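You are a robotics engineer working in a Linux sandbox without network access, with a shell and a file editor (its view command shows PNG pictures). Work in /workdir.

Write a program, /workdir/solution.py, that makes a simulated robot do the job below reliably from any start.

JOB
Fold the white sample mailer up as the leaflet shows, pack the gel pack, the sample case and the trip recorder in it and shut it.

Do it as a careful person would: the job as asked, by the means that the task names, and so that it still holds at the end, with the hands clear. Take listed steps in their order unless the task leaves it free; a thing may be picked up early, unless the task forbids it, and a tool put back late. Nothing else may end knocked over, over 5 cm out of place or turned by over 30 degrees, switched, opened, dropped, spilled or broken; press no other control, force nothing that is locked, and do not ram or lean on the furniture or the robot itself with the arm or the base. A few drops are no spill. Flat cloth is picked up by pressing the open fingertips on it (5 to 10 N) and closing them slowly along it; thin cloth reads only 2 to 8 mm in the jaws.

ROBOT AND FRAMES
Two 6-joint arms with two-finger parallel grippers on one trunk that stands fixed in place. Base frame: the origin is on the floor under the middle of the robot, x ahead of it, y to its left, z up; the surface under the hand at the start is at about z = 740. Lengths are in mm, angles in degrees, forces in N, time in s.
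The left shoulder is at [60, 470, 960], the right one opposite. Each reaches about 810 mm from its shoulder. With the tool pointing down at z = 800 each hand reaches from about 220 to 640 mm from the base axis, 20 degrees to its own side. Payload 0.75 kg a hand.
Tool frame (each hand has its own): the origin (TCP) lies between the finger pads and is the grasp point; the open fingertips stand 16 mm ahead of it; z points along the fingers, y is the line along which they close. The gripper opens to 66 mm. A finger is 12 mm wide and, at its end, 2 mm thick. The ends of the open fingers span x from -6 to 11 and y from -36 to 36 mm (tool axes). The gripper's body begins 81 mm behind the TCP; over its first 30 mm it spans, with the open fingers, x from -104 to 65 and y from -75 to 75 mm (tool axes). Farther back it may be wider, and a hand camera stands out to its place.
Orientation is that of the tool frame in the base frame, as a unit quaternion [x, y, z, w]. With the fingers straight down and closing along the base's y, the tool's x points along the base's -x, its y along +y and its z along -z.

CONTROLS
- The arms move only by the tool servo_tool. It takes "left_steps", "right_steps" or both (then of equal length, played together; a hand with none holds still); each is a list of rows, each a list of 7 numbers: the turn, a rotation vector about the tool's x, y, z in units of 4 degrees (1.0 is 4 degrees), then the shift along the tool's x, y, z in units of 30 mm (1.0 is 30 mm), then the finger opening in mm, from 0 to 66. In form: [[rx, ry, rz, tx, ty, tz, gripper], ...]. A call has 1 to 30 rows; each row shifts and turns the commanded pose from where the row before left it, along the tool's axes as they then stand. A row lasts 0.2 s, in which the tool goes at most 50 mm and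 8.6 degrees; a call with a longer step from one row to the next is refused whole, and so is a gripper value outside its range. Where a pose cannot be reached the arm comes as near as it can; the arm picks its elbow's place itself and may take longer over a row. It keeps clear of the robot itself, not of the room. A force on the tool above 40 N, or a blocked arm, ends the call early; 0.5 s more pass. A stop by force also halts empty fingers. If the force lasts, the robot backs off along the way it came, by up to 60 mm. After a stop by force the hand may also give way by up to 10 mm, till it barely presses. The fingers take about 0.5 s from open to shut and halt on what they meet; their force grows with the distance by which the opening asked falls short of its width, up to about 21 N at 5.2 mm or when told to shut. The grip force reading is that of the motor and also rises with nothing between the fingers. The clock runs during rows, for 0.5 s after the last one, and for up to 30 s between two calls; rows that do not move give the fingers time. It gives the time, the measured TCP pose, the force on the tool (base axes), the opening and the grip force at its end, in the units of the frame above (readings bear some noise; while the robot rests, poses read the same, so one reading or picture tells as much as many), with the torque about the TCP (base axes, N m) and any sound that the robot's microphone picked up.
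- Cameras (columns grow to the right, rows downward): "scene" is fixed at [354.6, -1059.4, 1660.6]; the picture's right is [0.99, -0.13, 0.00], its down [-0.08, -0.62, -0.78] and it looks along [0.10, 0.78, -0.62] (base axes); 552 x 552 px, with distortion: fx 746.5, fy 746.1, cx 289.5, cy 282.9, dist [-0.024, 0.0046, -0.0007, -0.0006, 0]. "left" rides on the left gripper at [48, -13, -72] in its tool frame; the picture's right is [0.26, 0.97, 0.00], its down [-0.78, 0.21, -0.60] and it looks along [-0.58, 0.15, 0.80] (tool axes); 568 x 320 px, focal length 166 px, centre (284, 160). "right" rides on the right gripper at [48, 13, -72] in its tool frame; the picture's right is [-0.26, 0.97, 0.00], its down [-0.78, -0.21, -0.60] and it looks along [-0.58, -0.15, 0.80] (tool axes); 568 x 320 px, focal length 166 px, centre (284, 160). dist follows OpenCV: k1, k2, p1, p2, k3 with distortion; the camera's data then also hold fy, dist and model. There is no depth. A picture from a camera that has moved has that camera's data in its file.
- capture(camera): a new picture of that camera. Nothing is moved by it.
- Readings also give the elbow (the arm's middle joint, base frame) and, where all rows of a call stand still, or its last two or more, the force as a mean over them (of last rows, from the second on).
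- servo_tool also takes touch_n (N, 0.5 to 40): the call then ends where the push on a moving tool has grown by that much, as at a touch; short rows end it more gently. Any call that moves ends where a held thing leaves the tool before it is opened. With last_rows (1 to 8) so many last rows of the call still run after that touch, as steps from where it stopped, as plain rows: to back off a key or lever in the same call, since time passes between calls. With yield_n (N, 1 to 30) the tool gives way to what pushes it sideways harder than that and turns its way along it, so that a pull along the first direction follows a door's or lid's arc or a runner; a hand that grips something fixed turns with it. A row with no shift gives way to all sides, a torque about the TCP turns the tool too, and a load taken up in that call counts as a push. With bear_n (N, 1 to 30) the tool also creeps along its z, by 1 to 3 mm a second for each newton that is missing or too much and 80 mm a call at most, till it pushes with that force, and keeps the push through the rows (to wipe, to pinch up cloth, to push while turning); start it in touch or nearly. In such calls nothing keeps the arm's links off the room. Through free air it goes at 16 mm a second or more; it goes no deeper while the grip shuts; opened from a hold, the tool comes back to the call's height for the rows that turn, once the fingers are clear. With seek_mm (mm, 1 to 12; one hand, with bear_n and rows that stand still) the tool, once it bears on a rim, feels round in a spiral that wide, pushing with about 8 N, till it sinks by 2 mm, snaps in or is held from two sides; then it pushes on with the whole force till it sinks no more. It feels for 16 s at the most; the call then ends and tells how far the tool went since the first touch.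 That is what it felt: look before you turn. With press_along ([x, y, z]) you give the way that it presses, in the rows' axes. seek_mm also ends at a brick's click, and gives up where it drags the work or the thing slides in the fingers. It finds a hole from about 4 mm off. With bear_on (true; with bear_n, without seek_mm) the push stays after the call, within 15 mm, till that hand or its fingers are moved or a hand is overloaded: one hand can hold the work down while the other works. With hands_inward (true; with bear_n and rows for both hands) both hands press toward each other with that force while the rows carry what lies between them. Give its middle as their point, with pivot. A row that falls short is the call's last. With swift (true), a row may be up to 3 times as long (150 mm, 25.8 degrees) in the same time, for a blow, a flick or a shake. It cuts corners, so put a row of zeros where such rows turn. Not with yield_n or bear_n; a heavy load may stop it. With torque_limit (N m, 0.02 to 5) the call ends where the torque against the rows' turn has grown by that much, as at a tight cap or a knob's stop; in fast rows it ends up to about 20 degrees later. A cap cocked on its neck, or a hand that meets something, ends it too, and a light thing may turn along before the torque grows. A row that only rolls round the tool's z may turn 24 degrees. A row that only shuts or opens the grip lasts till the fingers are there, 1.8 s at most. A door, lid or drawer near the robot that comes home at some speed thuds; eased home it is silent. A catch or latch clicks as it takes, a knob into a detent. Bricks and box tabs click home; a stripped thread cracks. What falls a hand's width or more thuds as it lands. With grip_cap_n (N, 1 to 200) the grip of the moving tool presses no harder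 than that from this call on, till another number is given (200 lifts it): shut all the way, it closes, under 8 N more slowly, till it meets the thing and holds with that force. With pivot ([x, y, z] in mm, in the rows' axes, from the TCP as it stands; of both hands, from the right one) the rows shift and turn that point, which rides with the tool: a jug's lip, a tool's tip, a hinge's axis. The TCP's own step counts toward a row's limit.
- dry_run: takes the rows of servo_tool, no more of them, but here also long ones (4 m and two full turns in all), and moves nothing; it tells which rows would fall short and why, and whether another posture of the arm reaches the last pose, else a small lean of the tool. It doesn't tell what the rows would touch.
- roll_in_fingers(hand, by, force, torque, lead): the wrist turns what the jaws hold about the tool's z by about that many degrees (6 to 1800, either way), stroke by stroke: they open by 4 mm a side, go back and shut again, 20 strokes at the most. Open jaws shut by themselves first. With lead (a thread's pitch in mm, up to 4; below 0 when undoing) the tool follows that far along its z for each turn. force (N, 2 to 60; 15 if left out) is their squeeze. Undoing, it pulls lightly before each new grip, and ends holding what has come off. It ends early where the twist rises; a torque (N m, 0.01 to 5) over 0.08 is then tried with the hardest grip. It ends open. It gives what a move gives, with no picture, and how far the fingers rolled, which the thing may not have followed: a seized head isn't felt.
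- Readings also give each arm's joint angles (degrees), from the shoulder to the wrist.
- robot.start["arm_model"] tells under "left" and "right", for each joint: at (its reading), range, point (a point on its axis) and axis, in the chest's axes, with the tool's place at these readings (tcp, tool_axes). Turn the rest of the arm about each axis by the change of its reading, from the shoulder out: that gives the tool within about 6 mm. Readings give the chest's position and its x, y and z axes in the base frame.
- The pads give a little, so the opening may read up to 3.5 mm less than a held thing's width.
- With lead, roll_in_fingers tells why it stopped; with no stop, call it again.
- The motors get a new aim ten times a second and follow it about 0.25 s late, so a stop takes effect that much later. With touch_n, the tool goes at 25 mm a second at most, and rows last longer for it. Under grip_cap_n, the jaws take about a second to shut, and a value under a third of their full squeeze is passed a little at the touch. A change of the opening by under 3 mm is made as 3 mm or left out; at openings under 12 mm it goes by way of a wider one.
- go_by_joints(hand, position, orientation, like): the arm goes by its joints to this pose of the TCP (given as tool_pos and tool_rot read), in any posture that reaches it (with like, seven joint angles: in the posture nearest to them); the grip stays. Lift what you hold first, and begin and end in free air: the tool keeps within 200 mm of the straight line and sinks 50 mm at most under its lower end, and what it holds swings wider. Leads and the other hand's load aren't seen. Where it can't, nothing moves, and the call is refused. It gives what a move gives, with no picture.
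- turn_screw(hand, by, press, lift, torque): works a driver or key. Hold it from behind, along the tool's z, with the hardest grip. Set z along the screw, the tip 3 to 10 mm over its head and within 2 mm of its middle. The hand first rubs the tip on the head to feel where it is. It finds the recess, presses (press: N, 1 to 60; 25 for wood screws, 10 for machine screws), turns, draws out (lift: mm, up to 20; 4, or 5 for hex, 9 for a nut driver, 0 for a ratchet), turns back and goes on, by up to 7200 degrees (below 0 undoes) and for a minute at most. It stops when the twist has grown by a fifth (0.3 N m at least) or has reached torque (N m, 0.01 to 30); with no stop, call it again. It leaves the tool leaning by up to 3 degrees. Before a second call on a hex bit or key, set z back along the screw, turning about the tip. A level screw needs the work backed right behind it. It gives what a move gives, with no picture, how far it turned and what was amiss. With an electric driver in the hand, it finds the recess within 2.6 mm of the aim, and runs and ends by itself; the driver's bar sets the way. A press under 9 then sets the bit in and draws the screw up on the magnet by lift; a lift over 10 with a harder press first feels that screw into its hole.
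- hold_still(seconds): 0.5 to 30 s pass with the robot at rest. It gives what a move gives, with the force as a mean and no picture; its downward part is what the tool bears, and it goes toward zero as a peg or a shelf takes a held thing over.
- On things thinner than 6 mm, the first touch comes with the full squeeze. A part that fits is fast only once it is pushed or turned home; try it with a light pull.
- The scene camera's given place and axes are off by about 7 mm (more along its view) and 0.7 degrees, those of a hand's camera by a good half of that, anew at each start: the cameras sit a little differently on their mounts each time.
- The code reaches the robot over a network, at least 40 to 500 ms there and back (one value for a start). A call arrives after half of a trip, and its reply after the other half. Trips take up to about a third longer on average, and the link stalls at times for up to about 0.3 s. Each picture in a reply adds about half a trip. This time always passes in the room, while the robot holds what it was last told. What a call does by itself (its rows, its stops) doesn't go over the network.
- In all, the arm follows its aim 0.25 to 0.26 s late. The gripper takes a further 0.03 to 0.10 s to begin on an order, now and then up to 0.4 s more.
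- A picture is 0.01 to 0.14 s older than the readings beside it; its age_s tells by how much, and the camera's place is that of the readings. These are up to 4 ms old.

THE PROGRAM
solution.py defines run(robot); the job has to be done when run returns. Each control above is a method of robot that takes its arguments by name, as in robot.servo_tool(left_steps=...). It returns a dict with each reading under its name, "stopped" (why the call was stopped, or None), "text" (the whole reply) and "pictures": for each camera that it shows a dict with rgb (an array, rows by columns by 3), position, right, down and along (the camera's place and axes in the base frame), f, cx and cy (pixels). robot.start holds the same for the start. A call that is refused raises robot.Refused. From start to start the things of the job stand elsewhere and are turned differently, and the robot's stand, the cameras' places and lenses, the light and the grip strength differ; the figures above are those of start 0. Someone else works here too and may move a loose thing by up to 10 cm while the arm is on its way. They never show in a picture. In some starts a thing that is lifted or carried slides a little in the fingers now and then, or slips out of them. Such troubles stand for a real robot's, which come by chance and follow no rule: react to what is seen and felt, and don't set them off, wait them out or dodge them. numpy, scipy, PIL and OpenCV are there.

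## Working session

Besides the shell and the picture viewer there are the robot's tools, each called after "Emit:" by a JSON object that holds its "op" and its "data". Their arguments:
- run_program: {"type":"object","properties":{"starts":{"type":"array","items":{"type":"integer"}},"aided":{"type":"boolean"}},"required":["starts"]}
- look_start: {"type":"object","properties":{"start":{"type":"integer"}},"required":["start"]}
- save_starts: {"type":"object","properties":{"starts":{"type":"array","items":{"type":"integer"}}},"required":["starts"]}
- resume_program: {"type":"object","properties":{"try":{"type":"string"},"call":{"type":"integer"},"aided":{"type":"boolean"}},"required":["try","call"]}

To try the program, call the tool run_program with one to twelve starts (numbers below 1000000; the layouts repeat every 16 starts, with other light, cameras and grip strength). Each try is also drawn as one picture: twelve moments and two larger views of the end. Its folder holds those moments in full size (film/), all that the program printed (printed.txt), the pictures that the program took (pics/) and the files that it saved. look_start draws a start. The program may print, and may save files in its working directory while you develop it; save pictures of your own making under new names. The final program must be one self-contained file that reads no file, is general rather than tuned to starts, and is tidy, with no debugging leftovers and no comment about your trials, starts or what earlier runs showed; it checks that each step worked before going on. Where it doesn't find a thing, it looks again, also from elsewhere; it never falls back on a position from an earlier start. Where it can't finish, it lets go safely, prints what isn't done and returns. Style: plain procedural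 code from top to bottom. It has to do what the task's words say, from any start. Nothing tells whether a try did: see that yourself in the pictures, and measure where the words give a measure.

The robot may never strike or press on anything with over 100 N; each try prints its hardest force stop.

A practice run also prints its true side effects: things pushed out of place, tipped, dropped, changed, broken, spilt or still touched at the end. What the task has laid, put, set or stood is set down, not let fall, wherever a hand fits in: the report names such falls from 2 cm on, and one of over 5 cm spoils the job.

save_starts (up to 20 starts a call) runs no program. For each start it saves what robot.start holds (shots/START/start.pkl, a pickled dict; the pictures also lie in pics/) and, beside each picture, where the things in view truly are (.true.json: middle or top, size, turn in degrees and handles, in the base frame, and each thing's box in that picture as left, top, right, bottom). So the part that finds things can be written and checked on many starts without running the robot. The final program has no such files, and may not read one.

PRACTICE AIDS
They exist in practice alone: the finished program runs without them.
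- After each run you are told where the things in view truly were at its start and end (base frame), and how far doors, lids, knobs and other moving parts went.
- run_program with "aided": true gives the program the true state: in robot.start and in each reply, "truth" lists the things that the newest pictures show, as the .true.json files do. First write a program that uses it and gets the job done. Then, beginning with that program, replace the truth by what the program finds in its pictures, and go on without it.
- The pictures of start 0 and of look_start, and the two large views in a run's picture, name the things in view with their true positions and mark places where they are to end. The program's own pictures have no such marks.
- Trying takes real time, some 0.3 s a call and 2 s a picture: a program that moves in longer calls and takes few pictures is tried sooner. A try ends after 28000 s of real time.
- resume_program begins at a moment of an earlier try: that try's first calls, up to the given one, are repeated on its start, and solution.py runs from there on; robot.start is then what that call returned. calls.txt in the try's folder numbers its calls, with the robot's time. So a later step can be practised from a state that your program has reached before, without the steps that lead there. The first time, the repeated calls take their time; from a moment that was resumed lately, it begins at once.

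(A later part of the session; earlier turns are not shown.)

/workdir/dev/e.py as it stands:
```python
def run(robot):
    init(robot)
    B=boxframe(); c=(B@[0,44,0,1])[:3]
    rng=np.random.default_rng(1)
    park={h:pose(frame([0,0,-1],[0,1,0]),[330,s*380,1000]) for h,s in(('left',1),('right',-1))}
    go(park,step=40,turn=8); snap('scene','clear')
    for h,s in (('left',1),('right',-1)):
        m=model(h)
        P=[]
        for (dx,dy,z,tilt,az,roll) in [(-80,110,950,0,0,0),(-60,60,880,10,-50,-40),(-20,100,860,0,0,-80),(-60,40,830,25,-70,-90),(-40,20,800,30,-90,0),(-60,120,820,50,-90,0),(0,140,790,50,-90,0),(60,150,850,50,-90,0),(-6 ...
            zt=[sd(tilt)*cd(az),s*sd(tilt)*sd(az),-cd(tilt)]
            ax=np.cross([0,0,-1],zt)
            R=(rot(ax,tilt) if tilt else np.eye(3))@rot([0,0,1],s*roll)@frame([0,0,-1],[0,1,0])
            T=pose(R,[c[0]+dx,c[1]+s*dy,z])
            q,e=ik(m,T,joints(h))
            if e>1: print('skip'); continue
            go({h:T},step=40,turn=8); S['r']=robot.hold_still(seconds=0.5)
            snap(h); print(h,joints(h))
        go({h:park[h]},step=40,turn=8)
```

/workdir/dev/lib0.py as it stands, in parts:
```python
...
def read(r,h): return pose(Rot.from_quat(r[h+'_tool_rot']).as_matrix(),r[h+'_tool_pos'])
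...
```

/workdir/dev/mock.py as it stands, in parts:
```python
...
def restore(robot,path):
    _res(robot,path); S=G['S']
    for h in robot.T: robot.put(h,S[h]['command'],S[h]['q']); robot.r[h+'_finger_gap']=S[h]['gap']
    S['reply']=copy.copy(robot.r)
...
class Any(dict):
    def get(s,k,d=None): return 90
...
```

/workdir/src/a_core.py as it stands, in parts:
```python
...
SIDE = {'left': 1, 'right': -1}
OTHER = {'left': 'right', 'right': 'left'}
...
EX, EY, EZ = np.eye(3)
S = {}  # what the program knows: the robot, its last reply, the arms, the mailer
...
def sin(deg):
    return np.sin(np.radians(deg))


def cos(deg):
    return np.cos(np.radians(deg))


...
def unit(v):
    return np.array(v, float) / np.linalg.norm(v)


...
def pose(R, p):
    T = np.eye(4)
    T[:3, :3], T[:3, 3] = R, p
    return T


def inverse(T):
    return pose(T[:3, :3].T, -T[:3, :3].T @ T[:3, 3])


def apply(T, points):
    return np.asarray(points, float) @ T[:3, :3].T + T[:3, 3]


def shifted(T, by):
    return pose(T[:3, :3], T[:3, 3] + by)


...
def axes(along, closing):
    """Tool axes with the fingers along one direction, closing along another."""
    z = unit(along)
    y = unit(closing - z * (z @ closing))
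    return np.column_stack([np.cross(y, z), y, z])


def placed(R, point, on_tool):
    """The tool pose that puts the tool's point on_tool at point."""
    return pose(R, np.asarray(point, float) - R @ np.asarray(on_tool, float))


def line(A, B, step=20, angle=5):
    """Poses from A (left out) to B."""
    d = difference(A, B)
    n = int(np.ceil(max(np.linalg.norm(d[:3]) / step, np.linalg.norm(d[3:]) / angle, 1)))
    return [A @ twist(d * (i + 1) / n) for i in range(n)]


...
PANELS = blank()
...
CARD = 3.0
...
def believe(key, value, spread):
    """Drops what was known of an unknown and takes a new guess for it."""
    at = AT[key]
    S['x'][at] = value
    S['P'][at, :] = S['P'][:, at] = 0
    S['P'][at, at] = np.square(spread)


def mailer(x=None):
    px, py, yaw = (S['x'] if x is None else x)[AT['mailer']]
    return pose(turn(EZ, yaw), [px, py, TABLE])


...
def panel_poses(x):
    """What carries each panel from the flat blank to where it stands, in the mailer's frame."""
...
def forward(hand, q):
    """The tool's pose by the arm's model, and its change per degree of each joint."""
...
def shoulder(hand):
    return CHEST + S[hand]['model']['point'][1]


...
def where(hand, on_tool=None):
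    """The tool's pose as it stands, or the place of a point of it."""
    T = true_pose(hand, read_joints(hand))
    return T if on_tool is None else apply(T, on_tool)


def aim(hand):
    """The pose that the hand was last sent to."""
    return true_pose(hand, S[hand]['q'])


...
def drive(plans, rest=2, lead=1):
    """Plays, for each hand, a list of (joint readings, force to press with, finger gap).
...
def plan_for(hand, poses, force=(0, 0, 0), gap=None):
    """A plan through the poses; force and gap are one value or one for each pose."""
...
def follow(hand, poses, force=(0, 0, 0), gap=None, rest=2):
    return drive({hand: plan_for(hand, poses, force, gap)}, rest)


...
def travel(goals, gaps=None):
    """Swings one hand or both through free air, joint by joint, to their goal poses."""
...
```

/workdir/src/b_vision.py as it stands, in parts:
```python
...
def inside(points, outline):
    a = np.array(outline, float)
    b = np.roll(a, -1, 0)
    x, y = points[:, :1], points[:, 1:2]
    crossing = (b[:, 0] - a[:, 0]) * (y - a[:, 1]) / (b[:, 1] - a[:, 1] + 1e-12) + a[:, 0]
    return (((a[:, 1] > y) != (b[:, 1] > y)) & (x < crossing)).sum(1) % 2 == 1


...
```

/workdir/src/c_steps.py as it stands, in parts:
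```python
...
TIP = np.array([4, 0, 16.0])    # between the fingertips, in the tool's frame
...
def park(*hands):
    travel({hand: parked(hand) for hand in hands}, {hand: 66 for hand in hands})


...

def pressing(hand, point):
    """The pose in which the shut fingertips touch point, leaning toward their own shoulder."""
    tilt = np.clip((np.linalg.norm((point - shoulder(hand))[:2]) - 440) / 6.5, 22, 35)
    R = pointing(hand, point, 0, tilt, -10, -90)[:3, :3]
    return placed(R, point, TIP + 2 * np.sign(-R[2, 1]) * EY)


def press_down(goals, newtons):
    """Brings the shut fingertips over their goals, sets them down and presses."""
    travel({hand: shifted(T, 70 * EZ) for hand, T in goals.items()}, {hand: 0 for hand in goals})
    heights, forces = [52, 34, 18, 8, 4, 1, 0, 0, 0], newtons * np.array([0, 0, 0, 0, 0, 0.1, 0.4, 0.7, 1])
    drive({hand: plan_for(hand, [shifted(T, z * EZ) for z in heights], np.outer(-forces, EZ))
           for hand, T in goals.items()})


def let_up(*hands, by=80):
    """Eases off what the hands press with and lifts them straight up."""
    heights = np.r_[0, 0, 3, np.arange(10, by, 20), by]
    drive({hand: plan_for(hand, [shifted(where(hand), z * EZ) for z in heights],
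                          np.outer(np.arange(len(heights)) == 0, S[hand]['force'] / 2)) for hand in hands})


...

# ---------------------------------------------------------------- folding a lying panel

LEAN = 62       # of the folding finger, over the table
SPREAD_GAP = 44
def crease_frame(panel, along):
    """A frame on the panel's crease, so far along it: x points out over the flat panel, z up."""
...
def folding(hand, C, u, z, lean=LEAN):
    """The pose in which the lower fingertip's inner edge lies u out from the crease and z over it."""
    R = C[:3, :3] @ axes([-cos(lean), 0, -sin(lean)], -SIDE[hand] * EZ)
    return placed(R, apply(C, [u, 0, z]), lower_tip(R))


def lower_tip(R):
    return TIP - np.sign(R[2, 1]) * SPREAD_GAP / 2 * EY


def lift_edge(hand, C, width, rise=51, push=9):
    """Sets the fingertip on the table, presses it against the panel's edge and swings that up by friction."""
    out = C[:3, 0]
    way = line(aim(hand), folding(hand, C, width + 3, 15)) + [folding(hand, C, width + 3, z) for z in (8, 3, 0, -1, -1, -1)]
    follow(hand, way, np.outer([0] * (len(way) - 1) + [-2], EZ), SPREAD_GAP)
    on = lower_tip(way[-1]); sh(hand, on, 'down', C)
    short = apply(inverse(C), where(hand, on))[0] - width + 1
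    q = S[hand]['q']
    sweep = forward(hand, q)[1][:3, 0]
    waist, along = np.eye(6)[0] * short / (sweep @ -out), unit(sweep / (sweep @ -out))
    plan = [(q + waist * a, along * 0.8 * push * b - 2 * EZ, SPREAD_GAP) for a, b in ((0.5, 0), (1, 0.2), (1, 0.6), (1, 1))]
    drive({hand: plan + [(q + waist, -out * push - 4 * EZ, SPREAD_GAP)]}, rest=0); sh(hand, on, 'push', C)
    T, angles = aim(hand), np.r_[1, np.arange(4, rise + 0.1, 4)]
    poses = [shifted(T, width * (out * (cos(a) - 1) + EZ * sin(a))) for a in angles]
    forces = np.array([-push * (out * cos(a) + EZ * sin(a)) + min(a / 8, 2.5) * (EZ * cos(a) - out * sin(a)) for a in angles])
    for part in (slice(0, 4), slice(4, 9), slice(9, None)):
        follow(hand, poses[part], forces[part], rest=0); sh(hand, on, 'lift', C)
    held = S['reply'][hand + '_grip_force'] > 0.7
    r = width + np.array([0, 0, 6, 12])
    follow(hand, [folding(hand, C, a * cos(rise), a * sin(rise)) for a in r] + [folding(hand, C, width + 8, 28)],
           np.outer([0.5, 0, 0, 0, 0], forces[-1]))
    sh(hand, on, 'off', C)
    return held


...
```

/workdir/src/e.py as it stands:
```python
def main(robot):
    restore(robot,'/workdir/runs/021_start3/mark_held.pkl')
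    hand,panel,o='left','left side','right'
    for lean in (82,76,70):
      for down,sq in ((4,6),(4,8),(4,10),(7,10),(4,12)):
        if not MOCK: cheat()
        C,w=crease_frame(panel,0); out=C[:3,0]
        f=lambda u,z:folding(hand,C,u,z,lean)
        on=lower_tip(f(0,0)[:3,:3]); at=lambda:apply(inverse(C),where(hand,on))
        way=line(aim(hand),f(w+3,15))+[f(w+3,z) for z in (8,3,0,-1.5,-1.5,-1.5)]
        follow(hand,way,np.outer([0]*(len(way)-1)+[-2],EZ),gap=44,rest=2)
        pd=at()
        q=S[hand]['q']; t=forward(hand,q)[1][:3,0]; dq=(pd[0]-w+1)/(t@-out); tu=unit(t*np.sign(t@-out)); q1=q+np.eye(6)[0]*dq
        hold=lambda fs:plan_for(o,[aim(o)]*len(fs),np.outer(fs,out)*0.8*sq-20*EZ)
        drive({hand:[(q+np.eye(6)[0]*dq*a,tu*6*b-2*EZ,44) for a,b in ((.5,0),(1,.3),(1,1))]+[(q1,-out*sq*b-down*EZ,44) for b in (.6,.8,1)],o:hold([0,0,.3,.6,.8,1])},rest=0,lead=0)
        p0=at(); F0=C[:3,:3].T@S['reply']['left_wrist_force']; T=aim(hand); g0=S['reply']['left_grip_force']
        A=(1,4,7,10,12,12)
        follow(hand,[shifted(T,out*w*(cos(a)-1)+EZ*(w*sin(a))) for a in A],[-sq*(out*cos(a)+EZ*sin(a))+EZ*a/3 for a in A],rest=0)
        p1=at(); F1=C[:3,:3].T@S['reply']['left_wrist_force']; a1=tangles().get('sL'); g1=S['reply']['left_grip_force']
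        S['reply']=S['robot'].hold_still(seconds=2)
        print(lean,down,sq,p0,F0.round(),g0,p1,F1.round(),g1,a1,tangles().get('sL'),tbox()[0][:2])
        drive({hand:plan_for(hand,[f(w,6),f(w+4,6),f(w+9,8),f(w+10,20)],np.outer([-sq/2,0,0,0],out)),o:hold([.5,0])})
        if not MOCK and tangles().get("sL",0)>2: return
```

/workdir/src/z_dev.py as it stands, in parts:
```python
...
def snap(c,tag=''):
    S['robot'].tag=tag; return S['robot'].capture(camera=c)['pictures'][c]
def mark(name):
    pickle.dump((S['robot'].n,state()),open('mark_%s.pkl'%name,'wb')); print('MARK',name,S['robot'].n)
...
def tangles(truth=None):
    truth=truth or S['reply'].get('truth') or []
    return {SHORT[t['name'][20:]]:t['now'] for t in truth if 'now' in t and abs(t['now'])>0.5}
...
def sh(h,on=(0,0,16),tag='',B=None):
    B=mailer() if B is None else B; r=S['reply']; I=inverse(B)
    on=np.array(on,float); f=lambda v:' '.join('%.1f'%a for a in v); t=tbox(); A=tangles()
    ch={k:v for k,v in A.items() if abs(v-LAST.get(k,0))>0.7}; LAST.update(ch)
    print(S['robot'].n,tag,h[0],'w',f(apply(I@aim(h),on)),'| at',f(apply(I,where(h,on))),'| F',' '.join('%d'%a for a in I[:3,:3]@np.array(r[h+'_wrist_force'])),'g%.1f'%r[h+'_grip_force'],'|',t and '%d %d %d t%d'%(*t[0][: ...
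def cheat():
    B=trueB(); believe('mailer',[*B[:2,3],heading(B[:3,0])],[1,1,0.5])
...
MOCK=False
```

```bash
cd /workdir; ls dev runs; cat dev/mock.py; cat mk.sh
```

```text
dev:
an.py
cal.pkl
cal.py
cal2.py
e.py
f1.py
f2.py
geom.py
ld.py
lib0.py
mock.py
montage.py
rect.py
rect2.py
sheet.py
t1.py
t2.py
t3.py
t4.py
vis0.py

runs:
002_start1
003_start1
004_start3
005_start1
006_start1
006_start2
007_start1
008_start1
009_start1
010_start1
010_start12
010_start2
011_start0
011_start11
011_start3
011_start5
011_start6
011_start8
012_start3
013_start3
014_start3
015_start3
016_start1
016_start3
017_start3
018_start3
019_start3
020_start3
021_start3
022_start3
023_start3
024_start3
025_start3
026_start3
"""kinematic mock: python3 dev/mock.py [start]; prints hand-hand clearance and lowest body point"""
import sys,pickle,json,copy,os,numpy as np
from scipy.spatial import cKDTree
G={}; exec(open('/workdir/solution.py').read(),G)
k=int(sys.argv[1]) if len(sys.argv)>1 else 1
def box(x,y,z,s=12):
    g=[np.linspace(a,b,int((b-a)/s)+2) for a,b in (x,y,z)]
    return np.stack(np.meshgrid(*g),-1).reshape(-1,3)
def cloud(h,gap):
    sy=-13 if h=='left' else 13
    body=[box((-32,32),(-76,76),(-100,-72)),box((-38,25),(-30,30),(-215,-100)),box((-122,-40),(-24,24),(-138,-104)),box((32,67),(sy-13,sy+13),(-90,-62))]
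    f=[]
    for s in(1,-1):
        for z in np.arange(16,-72,-6):
            t=min((16-z)/56,1)
            for x in np.linspace(-1-24*t,9+21*t,4):
                for y in (8*t,2+25*t): f.append((x,s*(gap/2+y),z))
    return np.vstack(body),np.array(f)
class Mock:
    class Refused(Exception): pass
    def __init__(s):
        s.start=pickle.load(open(f'/workdir/shots/{k}/start.pkl','rb'))
        t=json.load(open(f'/workdir/shots/{k}/pics/000_scene.true.json')); s.start['truth']=t['things'] if isinstance(t,dict) else t
        s.r=copy.deepcopy(s.start); s.T={h:G['pose'](G['Rotation'].from_quat(s.r[h+'_tool_rot']).as_matrix(),s.r[h+'_tool_pos']) for h in('left','right')}; s.n=0
    def put(s,h,T,q=None):
        J=np.array(s.r[h+'_joint angles']); s.T[h]=T
        J[G['JOINTS']],e=G['backward'](h,T,J[G['JOINTS']] if q is None else q)
        s.r[h+'_joint angles']=list(J); s.r[h+'_tool_pos']=list(T[:3,3]); s.r[h+'_tool_rot']=list(G['Rotation'].from_matrix(T[:3,:3]).as_quat())
    def servo_tool(s,**kw):
        n=max(len(kw.get(h+'_steps',[])) for h in s.T); assert n<=30; near=999; low=999; far=0; pitch=99; s.n+=1
        for i in range(n):
            P={}
            for h in s.T:
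                rows=kw.get(h+'_steps')
                if rows:
                    r=np.array(rows[i]); assert np.linalg.norm(r[:3])*4<=8.6 and np.linalg.norm(r[3:6])*30<=50 and 0<=r[6]<=66,r
                    s.put(h,s.T[h]@G['twist'](np.r_[r[3:6]*30,r[:3]*4])); s.r[h+'_finger_gap']=r[6]; pitch=min(pitch,s.r[h+'_joint angles'][5])
                T=G['true_pose'](h,np.array(s.r[h+'_joint angles'])[G['JOINTS']]); b,f=cloud(h,s.r[h+'_finger_gap'])
                P[h]=G['apply'](T,np.vstack([b,f])); low=min(low,P[h][:len(b),2].min()-740); far=max(far,(P[h][:,0]-0.45*(P[h][:,2]-740)).max())
            near=min(near,cKDTree(P['left']).query(P['right'])[0].min())
        if near<25 or low<25 or far>615 or pitch<15: print('   !! call',G['S']['robot'].n,'hands %d low %d leaflet %d pitch %d'%(near,low,far,pitch))
        s.r['time_s']+=0.2*n+0.5
        return copy.copy(s.r)
    def hold_still(s,seconds): return copy.copy(s.r)
    def capture(s,camera): return {'pictures':{camera:s.start['pictures'][camera]},'truth':s.start['truth']}
os.makedirs('/tmp/mock',exist_ok=True); os.chdir('/tmp/mock')
_loc=G['locate']; _res=G['restore']
G['locate']=lambda v,far=0,swing=0: _loc(v,far,swing) if far>200 else True
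def restore(robot,path):
    _res(robot,path); S=G['S']
    for h in robot.T: robot.put(h,S[h]['command'],S[h]['q']); robot.r[h+'_finger_gap']=S[h]['gap']
    S['reply']=copy.copy(robot.r)
G['restore']=restore; G['sh']=lambda *a,**k:None; G['cheat']=lambda:None; G['MOCK']=True
class Any(dict):
    def get(s,k,d=None): return 90
    def __missing__(s,k): return 90
G['tangles']=lambda truth=None:Any()
m=Mock(); G['run'](m); print('time',round(m.r['time_s']),'calls',m.n)
#!/bin/bash
cd /workdir; cat src/a_core.py src/b_vision.py src/c_steps.py src/z_dev.py src/e.py > solution.py; python3 -c "compile(open('solution.py').read(),'s','exec')"
```

View /workdir/start0/pics/000_scene.png

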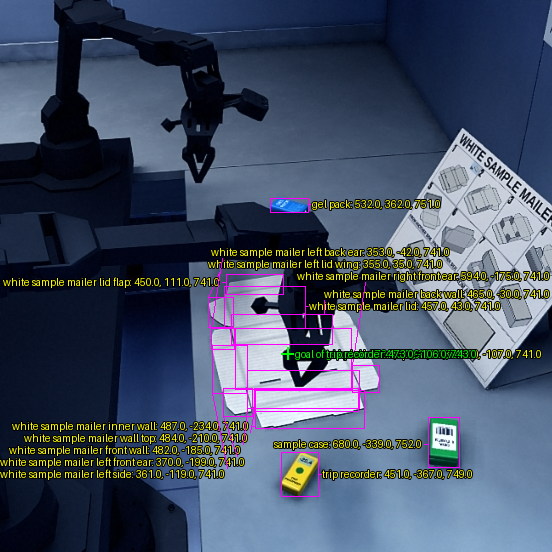

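```bash
cd /workdir; python3 - <<'E'
s=open('src/c_steps.py').read()
i=s.index('def lift_edge')
s=s[:i]+'''def brace(hand, forces):
    """Plans for the holding hand to bear against what the other one pushes with."""
    return plan_for(hand, [aim(hand)] * len(forces), -0.8 * np.array(forces) * [1, 1, 0] - HOLD * EZ)


HOLD = 19


def work(hand, poses, forces, gap=None, rest=2, lead=1):
    plan = plan_for(hand, poses, forces, gap)
    return drive({hand: plan, OTHER[hand]: brace(OTHER[hand], [f for _, f, _ in plan])}, rest, lead)


def lift_edge(hand, C, width, rise=56, push=9, lean=74):
    """Sets the fingertip on the table, presses it against the panel's edge and swings that up by friction."""
    out = C[:3, 0]
    way = line(aim(hand), folding(hand, C, width + 3, 15, lean))
    way += [folding(hand, C, width + 3, z, lean) for z in (8, 3, 0, -1.5, -1.5, -1.5)]
    follow(hand, way, np.outer([0] * (len(way) - 1) + [-2], EZ), SPREAD_GAP)
    on = lower_tip(way[-1]); sh(hand, on, 'down', C)
    short = apply(inverse(C), where(hand, on))[0] - width + 1
    q = S[hand]['q']
    sweep = forward(hand, q)[1][:3, 0]
    waist, along = np.eye(6)[0] * short / (sweep @ -out), unit(sweep / (sweep @ -out))
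    plan = [(q + waist * a, along * 6 * b - 2 * EZ, SPREAD_GAP) for a, b in ((0.5, 0), (1, 0.3), (1, 1))]
    plan += [(q + waist, -out * push * b - 4 * EZ, SPREAD_GAP) for b in (0.6, 0.8, 1)]
    drive({hand: plan, OTHER[hand]: brace(OTHER[hand], [f for _, f, _ in plan])}, rest=0, lead=0); sh(hand, on, 'push', C)
    T, angles = aim(hand), np.r_[1, 4, 7, 10, np.arange(14, rise + 0.1, 4)]
    poses = [shifted(T, width * (out * (cos(a) - 1) + EZ * sin(a))) for a in angles]
    forces = np.array([-push * (out * cos(a) + EZ * sin(a)) + min(a / 3, 4) * (EZ * cos(a) - out * sin(a)) for a in angles])
    for part in (slice(0, 5), slice(5, 9), slice(9, 12), slice(12, None)):
        work(hand, poses[part], forces[part], rest=0); sh(hand, on, 'lift', C)
    held = S['reply'][hand + '_grip_force'] > 0.7
    r = width + np.array([0, 0, 6, 12])
    work(hand, [folding(hand, C, a * cos(rise), a * sin(rise), lean) for a in r] + [folding(hand, C, width + 8, 35, lean)],
           np.outer([0.5, 0, 0, 0, 0], forces[-1]))
    sh(hand, on, 'off', C)
    return held


def fold_over(hand, C, radius, start, end):
    """From under the raised panel, carries it over its crease with the fingertip."""
    angles = np.arange(start, end + 0.1, 7.5)
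    poses = [folding(hand, C, radius * cos(a) + 1.5 * sin(a), radius * sin(a) - 1.5 * cos(a)) for a in angles]
    on = lower_tip(poses[0][:3, :3])
    follow(hand, line(aim(hand), folding(hand, C, radius + 24, 6), 8) + line(folding(hand, C, radius + 24, 6), poses[0], 6))
    sh(hand, on, 'under', C)
    for i in range(0, len(poses), 3):
        work(hand, poses[i:i + 3], [3 * (EZ * cos(a) - C[:3, 0] * sin(a)) for a in angles[i:i + 3]]); sh(hand, on, 'arc%d' % angles[i:i + 3][-1], C)
'''
open('src/c_steps.py','w').write(s)
open('src/e.py','w').write('''def main(robot):
    restore(robot,'/workdir/runs/021_start3/mark_held.pkl')
    hand,panel,o='left','left side','right'
    C,w=crease_frame(panel,0)
    lift_edge(hand,C,w)
    fold_over(hand,C,30,15,172.5)
    snap('scene')
    follow(hand,[shifted(aim(hand),z*EZ) for z in (0,5,15,30,50,70)]); sh(hand,tag='up',B=C)
    snap('left')
''')
E
./mk.sh; python3 dev/mock.py 3
```

```text
   !! call 50 hands 24 low 38 leaflet 438 pitch 26
   !! call 51 hands 16 low 37 leaflet 439 pitch 26
   !! call 52 hands 11 low 36 leaflet 443 pitch 26
   !! call 53 hands 9 low 35 leaflet 449 pitch 26
   !! call 54 hands 9 low 36 leaflet 452 pitch 26
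   !! call 56 hands 4 low 37 leaflet 448 pitch 29
time 28 calls 17
```

```bash
cd /workdir; sed -i 's/^LEAN = 62 /LEAN = 50 /' src/c_steps.py; ./mk.sh; python3 dev/mock.py 3
```

```text
   !! call 52 hands 23 low 36 leaflet 447 pitch 26
   !! call 53 hands 23 low 35 leaflet 454 pitch 26
   !! call 54 hands 24 low 33 leaflet 457 pitch 26
   !! call 56 hands 14 low 37 leaflet 453 pitch 26
time 28 calls 17
```

Emit:
{"op": "resume_program", "data": {"try": "021_start3", "call": 38, "aided": true}}

```text
start 3: the program ran to its end; ended at 123 s after 19 calls; force stops 0; side effects: mailer is still touched; picture: runs/027_start3/film.png
truly, at the start (base frame, mm): white sample mailer middle [391.0, -35.0, 741.0], turned -17.0 degrees; gel pack middle [458.0, 293.0, 751.0], turned -65.0 degrees; white sample mailer inside top [391.0, -33.0, 743.0], turned -17.0 degrees; sample case middle [498.0, -301.0, 752.0], turned 46.0 degrees; trip recorder middle [362.0, -284.0, 749.0], turned -139.0 degrees; white sample mailer left back ear middle [305.0, 72.0, 741.0], turned to 0.0 degrees (shut 90.0, open 0.0); white sample mailer inner wall middle [354.0, -157.0, 741.0], turned to 0.0 degrees (shut 90.0, open 0.0); white sample mailer left lid wing middle [337.0, 142.0, 741.0], turned to 0.0 degrees (shut 90.0, open 0.0); white sample mailer wall top middle [361.0, -134.0, 741.0], turned to -0.0 degrees (shut 90.0, open 0.0); white sample mailer back wall middle [413.0, 40.0, 741.0], turned to -0.0 degrees (shut 90.0, open 0.0); white sample mailer front wall middle [368.0, -110.0, 741.0], turned to -0.0 degrees (shut 90.0, open 0.0); white sample mailer lid middle [434.0, 110.0, 741.0], turned to -0.0 degrees (shut 90.0, open 0.0); white sample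 mailer left side middle [282.0, -2.0, 741.0], turned to 0.0 degrees (shut 90.0, open 0.0); white sample mailer right front ear middle [476.0, -144.0, 741.0], turned to -0.0 degrees (shut 90.0, open 0.0); white sample mailer lid flap middle [454.0, 176.0, 741.0], turned to 0.0 degrees (shut 90.0, open 0.0); white sample mailer left front ear middle [259.0, -79.0, 741.0], turned to -0.0 degrees (shut 90.0, open 0.0)
truly, at the end (base frame, mm): white sample mailer middle [386.0, -4.0, 741.0], turned -84.0 degrees; gel pack middle [458.0, 293.0, 751.0], turned -65.0 degrees; white sample mailer inside top [388.0, -4.0, 743.0], turned -84.0 degrees; sample case middle [498.0, -301.0, 752.0], turned 46.0 degrees; trip recorder middle [362.0, -284.0, 749.0], turned -139.0 degrees; white sample mailer right side middle [397.0, -117.0, 742.0], turned to 0.1 degrees (shut 90.0, open 0.0); white sample mailer back wall middle [464.0, 3.0, 741.0], turned to 0.1 degrees (shut 90.0, open 0.0); white sample mailer front wall middle [309.0, -12.0, 742.0], turned to 0.4 degrees (shut 90.0, open 0.0); white sample mailer right back ear middle [475.0, -109.0, 742.0], turned to 0.6 degrees (shut 90.0, open 0.0); white sample mailer wall top middle [284.0, -14.0, 742.0], turned to -0.0 degrees (shut 90.0, open 0.0); white sample mailer left side middle [376.0, 108.0, 744.0], turned to 5.6 degrees (shut 90.0, open 0.0); white sample mailer right front ear middle [317.0, -124.0, 742.0], turned to 0.3 degrees (shut 90.0, open 0.0); white sample mailer left back ear middle [453.0, 115.0, 744.0], turned to 0.2 degrees (shut 90.0, open 0.0); white sample mailer inner wall middle [259.0, -17.0, 742.0], turned to -0.0 degrees (shut 90.0, open 0.0); white sample mailer left front ear middle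 [296.0, 100.0, 744.0], turned to 0.0 degrees (shut 90.0, open 0.0); white sample mailer lid middle [537.0, 10.0, 742.0], turned to -0.1 degrees (shut 90.0, open 0.0)
truly, parts that move: white sample mailer left back ear turns from 90 (shut) to 0 (open) degrees: 0 at the start, 0 to 0.3 on the way, 0.2 at the end; white sample mailer inner wall turns from 90 (shut) to 0 (open) degrees: 0 at the start, 0 to 0 on the way, -0 at the end; white sample mailer left lid wing turns from 90 (shut) to 0 (open) degrees: 0 at the start, 0 to 0.8 on the way, 0.8 at the end; white sample mailer wall top turns from 90 (shut) to 0 (open) degrees: -0 at the start, -0 to -0 on the way, -0 at the end; white sample mailer back wall turns from 90 (shut) to 0 (open) degrees: -0 at the start, -0 to 0.1 on the way, 0.1 at the end; white sample mailer front wall turns from 90 (shut) to 0 (open) degrees: -0 at the start, -0 to 0.4 on the way, 0.4 at the end; white sample mailer lid turns from 90 (shut) to 0 (open) degrees: -0 at the start, -0.1 to -0 on the way, -0.1 at the end; white sample mailer left side turns from 90 (shut) to 0 (open) degrees: 0 at the start, 0 to 25.1 on the way, 5.6 at the end
39 down l w 46.1 0.0 -1.5 | at 46.0 4.2 -1.4 | F -2 -2 0 g0.1 | 387 -5 -85 t0 
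40 push l w 42.3 4.9 -1.5 | at 41.8 9.4 -1.4 | F 3 -4 0 g3.3 | 386 -5 -84 t0 
41 lift l w 41.1 4.9 8.9 | at 40.9 9.3 7.3 | F 7 0 -9 g3.6 | 386 -5 -84 t0 sL=12
42 lift l w 36.6 4.9 20.0 | at 38.1 9.6 16.9 | F 7 -1 -8 g3.8 | 386 -5 -84 t0 sL=25
43 lift l w 31.3 4.9 27.3 | at 18.0 22.5 27.8 | F 0 0 -5 g0.1 | 386 -5 -84 t0 sL=7
44 lift l w 24.6 4.9 33.4 | at 14.3 20.5 32.9 | F 7 6 1 g0.0 | 386 -4 -84 t0 
45 off l w 51.1 -0.0 35.0 | at 52.0 3.5 33.8 | F -5 -4 -2 g0.1 | 386 -4 -84 t0 
46 under l w 29.4 0.0 6.3 | at 30.5 3.7 7.8 | F 1 2 0 g0.0 | 386 -4 -84 t0 sL=6
47 arc30 l w 26.7 0.0 13.7 | at 22.8 5.1 18.7 | F 0 0 -1 g0.1 | 386 -4 -84 t0 
48 arc52 l w 19.5 0.0 22.9 | at 16.7 5.8 25.9 | F -1 0 -3 g0.0 | 386 -4 -84 t0 
49 arc75 l w 9.2 0.0 28.6 | at 6.9 7.8 30.6 | F 1 2 -1 g0.0 | 386 -4 -84 t0 
50 arc97 l w -2.4 0.0 29.9 | at -5.8 6.1 32.4 | F -2 -3 -1 g0.1 | 386 -4 -84 t0 
51 arc120 l w -13.7 0.0 26.7 | at -14.8 8.3 26.9 | F 2 3 0 g0.1 | 386 -4 -84 t0 
52 arc142 l w -22.9 0.0 19.5 | at -23.0 6.8 18.6 | F 0 0 0 g0.1 | 386 -4 -84 t0 
53 arc165 l w -28.6 0.0 9.2 | at -25.2 6.5 6.2 | F 4 3 1 g0.0 | 386 -4 -84 t0 
54 arc172 l w -29.5 0.0 5.4 | at -26.2 6.0 2.1 | F 0 0 -1 g0.2 | 386 -4 -84 t0 
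56 up l w -46.4 -4.0 89.5 | at -45.8 -0.9 88.4 | F -4 -4 -2 g0.1 | 386 -4 -84 t0
```

```bash
cd /workdir; python3 - <<'E'
s=open('src/c_steps.py').read()
i=s.index('def lift_edge')
s=s[:i]+'''def lift_edge(hand, C, width, start, rise, push, lean):
    """Sets the fingertip on the table, presses it against the panel's edge and swings that up."""
    out = C[:3, 0]
    way = line(aim(hand), folding(hand, C, width + 3, 15, lean))
    way += [folding(hand, C, width + 3, z, lean) for z in (8, 3, 0, -1.5, -1.5, -1.5)]
    follow(hand, way, np.outer([0] * (len(way) - 1) + [-2], EZ), SPREAD_GAP)
    on = lower_tip(way[-1]); sh(hand, on, 'down', C)
    short = apply(inverse(C), where(hand, on))[0] - width + 1 + width * sin(start) * cos(lean) / sin(lean)
    q = S[hand]['q']
    sweep = forward(hand, q)[1][:3, 0]
    waist, along = np.eye(6)[0] * short / (sweep @ -out), unit(sweep / (sweep @ -out))
    plan = [(q + waist * a, along * 6 * b - 2 * EZ, SPREAD_GAP) for a, b in ((0.5, 0), (1, 0.3), (1, 1))]
    plan += [(q + waist, -out * push * b - 4 * EZ, SPREAD_GAP) for b in (0.6, 0.8, 1)]
    drive({hand: plan, OTHER[hand]: brace(OTHER[hand], [f for _, f, _ in plan])}, rest=0, lead=0); sh(hand, on, 'push', C)
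    T, angles = aim(hand), np.r_[start + np.array([1, 4, 7]), np.arange(start + 10, rise + 0.1, 4)]
    poses = [shifted(T, width * (out * (cos(a) - cos(start)) + EZ * (sin(a) - sin(start)))) for a in angles]
    forces = np.array([-push * (out * cos(a) + EZ * sin(a)) + min((a - start) / 2, 7) * (EZ * cos(a) - out * sin(a)) for a in angles])
    for i in range(0, len(poses), 4):
        work(hand, poses[i:i + 4], forces[i:i + 4], rest=0); sh(hand, on, 'lift%d' % angles[i:i + 4][-1], C)
    held = S['reply'][hand + '_grip_force'] > 0.7
    back = [poses[-1], poses[len(poses) // 2 + 1]]
    work(hand, back + [shifted(back[-1], d * out) for d in (5, 10, 16)], np.outer([0.6, 0.2, 0, 0, 0], forces[-1]))
    sh(hand, on, 'off', C)
    return held


def fold_over(hand, C, radius, start, end):
    """From under the raised panel, carries it over its crease with the fingertip."""
    angles = np.arange(start, end + 0.1, 7.5)
    poses = [folding(hand, C, radius * cos(a) + 1.5 * sin(a), radius * sin(a) - 1.5 * cos(a)) for a in angles]
    on = lower_tip(poses[0][:3, :3])
    follow(hand, line(aim(hand), folding(hand, C, radius + 20, 6), 8) + line(folding(hand, C, radius + 20, 6), poses[0], 6))
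    sh(hand, on, 'under', C)
    for i in range(0, len(poses), 3):
        work(hand, poses[i:i + 3], [min(8, (a - start) / 3) * (EZ * cos(a) - C[:3, 0] * sin(a)) for a in angles[i:i + 3]], rest=0); sh(hand, on, 'arc%d' % angles[i:i + 3][-1], C)
'''
open('src/c_steps.py','w').write(s)
open('src/e.py','w').write('''def main(robot):
    restore(robot,'/workdir/runs/021_start3/mark_held.pkl')
    hand,panel,o='left','left side','right'
    C,w=crease_frame(panel,0)
    lift_edge(hand,C,w,0,22,10,74)
    lift_edge(hand,C,w,5,59,4,50)
    mark('l2')
    fold_over(hand,C,33,15,172.5)
    snap('scene')
    work(hand,[aim(hand)]+[shifted(aim(hand),z*EZ+z*0.7*C[:3,0]) for z in (0,5,15,30,50,70)],np.zeros(3)); sh(hand,tag='up',B=C)
    snap('left')
''')
E
./mk.sh; python3 dev/mock.py 3
```

```text
   !! call 41 hands 24 low 39 leaflet 427 pitch 26
   !! call 42 hands 19 low 41 leaflet 424 pitch 26
MARK l2 50
   !! call 55 hands 19 low 39 leaflet 432 pitch 26
   !! call 56 hands 15 low 37 leaflet 437 pitch 26
   !! call 57 hands 14 low 34 leaflet 444 pitch 26
   !! call 58 hands 17 low 32 leaflet 454 pitch 26
   !! call 61 hands 16 low 35 leaflet 453 pitch 26
time 34 calls 22
```

Emit:
{"op": "resume_program", "data": {"try": "021_start3", "call": 38, "aided": true}}

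```text
start 3: the program ran to its end; ended at 129 s after 24 calls; force stops 0; side effects: mailer is still touched; picture: runs/028_start3/film.png
truly, at the start (base frame, mm): white sample mailer middle [391.0, -35.0, 741.0], turned -17.0 degrees; gel pack middle [458.0, 293.0, 751.0], turned -65.0 degrees; white sample mailer inside top [391.0, -33.0, 743.0], turned -17.0 degrees; sample case middle [498.0, -301.0, 752.0], turned 46.0 degrees; trip recorder middle [362.0, -284.0, 749.0], turned -139.0 degrees; white sample mailer left back ear middle [305.0, 72.0, 741.0], turned to 0.0 degrees (shut 90.0, open 0.0); white sample mailer inner wall middle [354.0, -157.0, 741.0], turned to 0.0 degrees (shut 90.0, open 0.0); white sample mailer left lid wing middle [337.0, 142.0, 741.0], turned to 0.0 degrees (shut 90.0, open 0.0); white sample mailer wall top middle [361.0, -134.0, 741.0], turned to -0.0 degrees (shut 90.0, open 0.0); white sample mailer back wall middle [413.0, 40.0, 741.0], turned to -0.0 degrees (shut 90.0, open 0.0); white sample mailer front wall middle [368.0, -110.0, 741.0], turned to -0.0 degrees (shut 90.0, open 0.0); white sample mailer lid middle [434.0, 110.0, 741.0], turned to -0.0 degrees (shut 90.0, open 0.0); white sample mailer left side middle [282.0, -2.0, 741.0], turned to 0.0 degrees (shut 90.0, open 0.0); white sample mailer right front ear middle [476.0, -144.0, 741.0], turned to -0.0 degrees (shut 90.0, open 0.0); white sample mailer lid flap middle [454.0, 176.0, 741.0], turned to 0.0 degrees (shut 90.0, open 0.0); white sample mailer left front ear middle [259.0, -79.0, 741.0], turned to -0.0 degrees (shut 90.0, open 0.0)
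truly, at the end (base frame, mm): white sample mailer middle [386.0, -6.0, 741.0], turned -83.0 degrees; gel pack middle [458.0, 293.0, 751.0], turned -65.0 degrees; white sample mailer inside top [388.0, -5.0, 743.0], turned -83.0 degrees; sample case middle [498.0, -301.0, 752.0], turned 46.0 degrees; trip recorder middle [362.0, -284.0, 749.0], turned -139.0 degrees; white sample mailer right side middle [399.0, -118.0, 742.0], turned to 0.1 degrees (shut 90.0, open 0.0); white sample mailer left side middle [376.0, 87.0, 763.0], turned to 85.7 degrees (shut 90.0, open 0.0); white sample mailer back wall middle [464.0, 3.0, 742.0], turned to 0.2 degrees (shut 90.0, open 0.0); white sample mailer front wall middle [309.0, -14.0, 742.0], turned to 0.2 degrees (shut 90.0, open 0.0); white sample mailer left back ear middle [446.0, 110.0, 762.0], turned to -38.8 degrees (shut 90.0, open 0.0); white sample mailer right back ear middle [476.0, -109.0, 742.0], turned to 0.6 degrees (shut 90.0, open 0.0); white sample mailer left front ear middle [300.0, 95.0, 762.0], turned to -38.8 degrees (shut 90.0, open 0.0); white sample mailer wall top middle [284.0, -17.0, 742.0], turned to -0.0 degrees (shut 90.0, open 0.0); white sample mailer right front ear middle [320.0, -127.0, 742.0], turned to 0.3 degrees (shut 90.0, open 0.0); white sample mailer inner wall middle [260.0, -20.0, 742.0], turned to -0.0 degrees (shut 90.0, open 0.0); white sample mailer lid middle [537.0, 12.0, 742.0], turned to -0.2 degrees (shut 90.0, open 0.0)
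truly, parts that move: white sample mailer left back ear turns from 90 (shut) to 0 (open) degrees: 0 at the start, -78.9 to 0.3 on the way, -38.8 at the end; white sample mailer inner wall turns from 90 (shut) to 0 (open) degrees: 0 at the start, 0 to 0 on the way, -0 at the end; white sample mailer left lid wing turns from 90 (shut) to 0 (open) degrees: 0 at the start, 0 to 0.8 on the way, 0.8 at the end; white sample mailer wall top turns from 90 (shut) to 0 (open) degrees: -0 at the start, -0 to -0 on the way, -0 at the end; white sample mailer back wall turns from 90 (shut) to 0 (open) degrees: -0 at the start, -0 to 0.2 on the way, 0.2 at the end; white sample mailer front wall turns from 90 (shut) to 0 (open) degrees: -0 at the start, -0 to 0.4 on the way, 0.2 at the end; white sample mailer lid turns from 90 (shut) to 0 (open) degrees: -0 at the start, -0.2 to -0 on the way, -0.2 at the end; white sample mailer left side turns from 90 (shut) to 0 (open) degrees: 0 at the start, 0 to 161.5 on the way, 85.7 at the end
39 down l w 46.1 0.0 -1.5 | at 46.9 4.0 -1.4 | F 0 0 1 g0.1 | 387 -5 -85 t0 
40 push l w 41.4 6.1 -1.5 | at 41.8 10.3 -1.3 | F 6 -2 0 g3.0 | 386 -5 -84 t0 
41 lift10 l w 40.8 6.1 6.0 | at 40.9 10.7 4.8 | F 8 -1 -9 g5.1 | 386 -5 -84 t0 sL=8
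42 lift22 l w 38.3 6.1 14.6 | at 38.5 10.2 15.0 | F 9 0 -7 g5.0 | 386 -5 -84 t0 sL=22
43 off l w 56.1 6.1 8.9 | at 58.1 11.6 8.4 | F 2 1 -2 g0.1 | 386 -5 -84 t0 sL=6
44 down l w 46.1 0.0 -1.5 | at 46.8 2.3 -0.8 | F -1 -1 -1 g0.0 | 386 -5 -84 t0 
45 push l w 38.6 9.9 -1.5 | at 38.0 14.2 -0.7 | F 0 -4 -1 g0.6 | 386 -5 -84 t0 sL=9
46 lift15 l w 37.3 9.9 5.9 | at 35.4 14.5 7.2 | F 2 -2 -8 g3.0 | 386 -5 -84 t0 sL=20
47 lift31 l w 32.7 9.9 16.9 | at 27.8 14.4 21.2 | F 2 -1 -9 g1.2 | 386 -5 -84 t0 sL=42
48 lift47 l w 25.1 9.9 26.2 | at 21.9 15.4 27.5 | F 3 -1 -10 g1.9 | 386 -5 -84 t0 sL=54
49 lift59 l w 17.9 9.9 31.7 | at 16.2 15.7 31.2 | F 3 -2 -6 g1.3 | 386 -5 -84 t0 sL=66
50 off l w 47.0 9.9 19.4 | at 47.4 14.3 19.6 | F 0 -1 -2 g0.1 | 386 -5 -84 t0 sL=31
MARK l2 50
51 under l w 32.3 0.0 7.1 | at 32.7 3.1 8.6 | F 1 0 0 g0.0 | 386 -5 -84 t0 
52 arc30 l w 29.3 0.0 15.2 | at 25.8 4.1 19.1 | F 0 0 -8 g0.2 | 386 -5 -84 t0 sL=43
53 arc52 l w 21.3 0.0 25.3 | at 16.1 6.1 28.6 | F 2 -1 -11 g1.9 | 385 -4 -83 t0 sL=64
54 arc75 l w 10.0 0.0 31.5 | at 5.7 7.0 34.3 | F 9 4 0 g1.9 | 385 -4 -83 t0 sL=85
55 arc97 l w -2.8 0.0 32.9 | at -9.7 9.7 35.6 | F 8 4 4 g0.8 | 385 -4 -83 t0 sL=109
56 arc120 l w -15.2 0.0 29.3 | at -20.0 9.4 30.2 | F 7 4 5 g0.0 | 385 -4 -83 t0 sL=127
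57 arc142 l w -25.3 0.0 21.3 | at -27.5 9.1 23.0 | F 12 7 15 g0.0 | 385 -4 -83 t0 sL=142 feL=-14 beL=-14
58 arc165 l w -31.5 0.0 10.0 | at -33.3 8.1 14.9 | F 10 7 17 g0.0 | 386 -5 -83 t0 sL=157 feL=-63 beL=-63
59 arc172 l w -32.5 0.0 5.8 | at -34.7 7.7 12.3 | F 17 13 27 g0.2 | 386 -5 -83 t0 sL=162 feL=-79 beL=-79
61 up l w -0.4 -4.0 89.9 | at 1.3 -0.1 88.9 | F 0 1 -1 g0.1 | 386 -6 -83 t0 sL=86 beL=-39 feL=-39
```

```bash
cd /workdir; python3 - <<'E'
s=open('src/c_steps.py').read()
s=s.replace('''def pressing(hand, point):
    """The pose in which the shut fingertips touch point, leaning toward their own shoulder."""
    tilt = np.clip((np.linalg.norm((point - shoulder(hand))[:2]) - 440) / 6.5, 22, 35)''','''def pressing(hand, point):
    """The pose in which the shut fingertips touch point, leaning toward their own shoulder."""
    tilt = np.clip((np.linalg.norm((point - shoulder(hand))[:2]) - 440) / 6.5, 29, 35)''')
i=s.index('# ---------------------------------------------------------------- folding a lying panel')
s=s[:i]+'''# ---------------------------------------------------------------- one hand holds, the other works

HOLD = 20


def hold(hand, x, y):
    """Presses the mailer to the table at this place of it."""
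    press_down({hand: pressing(hand, apply(mailer(), [x, y, CARD]))}, HOLD)
    sh(hand, TIP, 'hold')


def braced(hand, plan, rest=2, lead=1):
    """Plays one hand's plan while the other one bears against it."""
    other = OTHER[hand]
    forces = [-0.8 * force * [1, 1, 0] - HOLD * EZ for _, force, _ in plan]
    return drive({hand: plan, other: [(S[other]['q'], force, 0) for force in forces]}, rest, lead)


def work(hand, poses, forces=(0, 0, 0), gap=None, rest=2):
    return braced(hand, plan_for(hand, poses, forces, gap), rest)


# ---------------------------------------------------------------- folding a lying panel

SPREAD_GAP = 44


def crease_frame(panel, along):
    """A frame on the panel's crease, so far along it: x points out over the flat panel, z up."""
    _, point, axis, outline = PANELS[panel]
    out = np.array([-axis[1], axis[0], 0.0])
    origin = np.array([*point, CARD / 2]) + along * np.abs([*axis, 0])
    width = max((np.array([*p, 0]) - origin) @ out for p in outline)
    return mailer() @ pose(np.column_stack([out, np.cross(EZ, out), EZ]), origin), width


def folding(hand, C, u, z, lean):
    """The pose in which the lower fingertip's inner edge lies u out from the crease and z over it."""
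    R = C[:3, :3] @ axes([-cos(lean), 0, -sin(lean)], -SIDE[hand] * EZ)
    return placed(R, apply(C, [u, 0, z]), lower_tip(R))


def lower_tip(R):
    return TIP - np.sign(R[2, 1]) * SPREAD_GAP / 2 * EY


def touch_edge(hand, C, width, under, push, lean):
    """Sets the fingertip on the table and slides it against the panel's edge. Returns how far it is along that."""
    out, down = C[:3, 0], [folding(hand, C, width + 3.5, z, lean) for z in (15, 8, 3, 0, -1.5, -1.5, -1.5)]
    way = line(aim(hand), down[0]) + down[1:]
    work(hand, way, np.outer([0] * (len(way) - 1) + [-2], EZ), SPREAD_GAP)
    on = lower_tip(way[-1]); sh(hand, on, 'down', C)
    q = S[hand]['q']
    sweep = forward(hand, q)[1][:3, 0]
    sweep, waist = sweep / (sweep @ -out), np.eye(6)[0] / (sweep @ -out)
    short = apply(inverse(C), where(hand, on))[0] - width + under
    plan = [(q + waist * short * a, 6 * b * unit(sweep) - 2 * EZ, SPREAD_GAP) for a, b in ((0.5, 0), (1, 0.3), (1, 1))]
    plan += [(q + waist * short, -out * push * b - 4 * EZ, SPREAD_GAP) for b in (0.6, 0.8, 1)]
    braced(hand, plan, rest=0, lead=0); sh(hand, on, 'push', C)


def break_crease(hand, C, width, torque):
    """Swings the panel's edge up by friction, far enough for a finger to fit under it afterward."""
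    out, lift = C[:3, 0], torque / width
    push = 1.5 * lift + 1
    touch_edge(hand, C, width, 1, push, 74)
    T, angles = aim(hand), np.array([1, 4, 7, 10, 14, 18, 22, 24])
    poses = [shifted(T, width * (out * (cos(a) - 1) + EZ * sin(a))) for a in angles]
    forces = np.array([-push * (out * cos(a) + EZ * sin(a)) + min(a / 14, 1) * lift * (EZ * cos(a) - out * sin(a))
                       for a in angles])
    work(hand, poses, forces, rest=0); sh(hand, lower_tip(T), 'lift', C)
    held = S['reply'][hand + '_grip_force'] > 1.5
    work(hand, [poses[-1], poses[5]] + [shifted(poses[5], d * out) for d in (5, 10, 16)], np.outer([0.6, 0.2, 0, 0, 0], forces[-1]))
    sh(hand, lower_tip(T), 'off', C)
    return held


def fold_over(hand, C, width, torque, end):
    """Gets the fingertip under the panel's edge and carries the panel over its crease."""
    out = C[:3, 0]
    touch_edge(hand, C, width, 4, 4, 50)
    on = lower_tip(aim(hand))
    C = shifted(C, C[:3, 1] * apply(inverse(C), apply(aim(hand), on))[1])
    angles = np.r_[2, 6, np.linspace(11, end, int(end / 7.5))]
    radii = width - np.interp(angles, [0, 40], [4, 9])
    poses = [folding(hand, C, r * cos(a) + 1.5 * sin(a), r * sin(a) - 1.5 * cos(a), 50) for a, r in zip(angles, radii)]
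    forces = np.array([0.75 * torque / r * min(a / 12, 1) * (EZ * cos(a) - out * sin(a))
                       - np.interp(a, [20, 60], [4, 0]) * (out * cos(a) + EZ * sin(a)) for a, r in zip(angles, radii)])
    for i in range(0, len(poses), 7):
        work(hand, poses[i:i + 7], forces[i:i + 7], rest=0); sh(hand, on, 'arc%d' % angles[i:i + 7][-1], C)
    back = np.arange(len(poses) - 1, len(poses) / 2, -2).astype(int)
    work(hand, [poses[-1]] + [poses[i] for i in back] + [folding(hand, C, u, z, 50) for u, z in ((15, width - 5), (30, width + 10), (35, 80))],
         np.outer(np.r_[0.5, np.zeros(len(back) + 3)], forces[-1]))
    sh(hand, on, 'off', C)


def fold_panel(hand, panel, along, torque, end):
    C, width = crease_frame(panel, along)
    travel({hand: folding(hand, C, width + 10, 70, 74)}, {hand: SPREAD_GAP})
    break_crease(hand, C, width, torque)
    fold_over(hand, C, width, torque, end)


# ---------------------------------------------------------------- folding an ear

def fold_ear(hand, ear, end=140):
    """With the shut fingers, swings the ear of a standing side round to the inside."""
    side, (_, y), _, _ = PANELS[ear]
    T = mailer() @ panel_poses(S['x'])[side]
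    s, e = np.sign(PANELS[side][1][0]), np.sign(y)
    hinge, ahead, inward, up = apply(T, [s * (91.5 + 24), y, CARD / 2]), e * T[:3, 1], T[:3, 2], s * T[:3, 0]
    R = axes(-up, -SIDE[hand] * -inward)
    angles = np.arange(-40, end + 0.1, 10)
    poses = [placed(R, hinge + 36 * (ahead * cos(a) + inward * sin(a)), TIP) for a in angles]
    forces = [2 * (a > -15) * (inward * cos(a) - ahead * sin(a)) for a in angles]
    travel({hand: shifted(poses[0], 55 * EZ)}, {hand: 0})
    work(hand, line(aim(hand), poses[0], 12))
    for i in range(0, len(poses), 5):
        work(hand, poses[i:i + 5], forces[i:i + 5], rest=0); sh(hand, TIP, 'ear%d' % angles[i:i + 5][-1])
    back = poses[:-12:-2]
    work(hand, back + [shifted(back[-1], z * EZ) for z in (10, 30, 55)]); sh(hand, TIP, 'off')
'''
open('src/c_steps.py','w').write(s)
open('src/e.py','w').write('''def ang(p):
    believe(p,75 if MOCK else tangles().get({'left side':'sL','right side':'sR'}[p],75),3)
def main(robot):
    restore(robot,'/workdir/runs/014_start3/mark_A1.pkl')
    cheat()
    hold('right',35,0)
    fold_panel('left','left side',0,260,138); ang('left side')
    let_up('right'); park('right'); cheat()
    hold('left',-35,0)
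    fold_panel('right','right side',0,260,138); ang('right side'); cheat()
    mark('sides')
    fold_ear('right','right front ear'); ang('right side')
    fold_ear('right','right back ear')
    snap('scene')
''')
E
./mk.sh; python3 dev/mock.py 3
```

```text
   !! call 36 hands 67 low 17 leaflet 437 pitch 14
   !! call 37 hands 99 low 24 leaflet 436 pitch 42
   !! call 38 hands 75 low 24 leaflet 447 pitch 15
   !! call 39 hands 46 low 24 leaflet 443 pitch 14
   !! call 40 hands 42 low 26 leaflet 426 pitch 14
   !! call 41 hands 64 low 17 leaflet 438 pitch 15
   !! call 42 hands 102 low 24 leaflet 456 pitch 15
   !! call 43 hands 104 low 24 leaflet 449 pitch 14
   !! call 45 hands 49 low 24 leaflet 430 pitch 15
   !! call 46 hands 39 low 21 leaflet 435 pitch 15
   !! call 47 hands 40 low 17 leaflet 438 pitch 15
   !! call 48 hands 94 low 9 leaflet 439 pitch 15
   !! call 51 hands 268 low 17 leaflet 433 pitch 16
   !! call 52 hands 106 low 23 leaflet 446 pitch 33
   !! call 53 hands 79 low 23 leaflet 477 pitch 17
   !! call 54 hands 47 low 23 leaflet 474 pitch 16
   !! call 56 hands 67 low 17 leaflet 466 pitch 16
   !! call 57 hands 106 low 23 leaflet 494 pitch 17
   !! call 58 hands 104 low 23 leaflet 488 pitch 16
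   !! call 60 hands 52 low 24 leaflet 460 pitch 16
   !! call 61 hands 42 low 20 leaflet 463 pitch 16
   !! call 62 hands 45 low 17 leaflet 465 pitch 17
MARK sides 62
   !! call 63 hands 117 low 23 leaflet 444 pitch 37
   !! call 64 hands 114 low 23 leaflet 432 pitch 37
   !! call 65 hands 91 low 23 leaflet 432 pitch 17
   !! call 66 hands 66 low 23 leaflet 432 pitch 16
   !! call 67 hands 49 low 19 leaflet 429 pitch 17
   !! call 68 hands 43 low 18 leaflet 431 pitch 17
   !! call 69 hands 45 low 21 leaflet 433 pitch 17
   !! call 70 hands 38 low 23 leaflet 432 pitch 16
   !! call 71 hands 83 low 23 leaflet 483 pitch 42
   !! call 72 hands 102 low 23 leaflet 506 pitch 17
   !! call 73 hands 74 low 23 leaflet 510 pitch 16
   !! call 75 hands 54 low 20 leaflet 476 pitch 16
   !! call 76 hands 51 low 19 leaflet 448 pitch 16
   !! call 77 hands 46 low 23 leaflet 498 pitch 17
time 95 calls 43
```

```bash
cd /workdir; sed -i 's|/ 6.5, 29, 35)|/ 6.5, 26, 35)|' src/c_steps.py; sed -i 's/if near<25 or low<25 or far>615 or pitch<15/if near<25 or low<8 or far>615 or pitch<13/' dev/mock.py; ./mk.sh; python3 dev/mock.py 3
```

```text
MARK sides 62
time 95 calls 43
```

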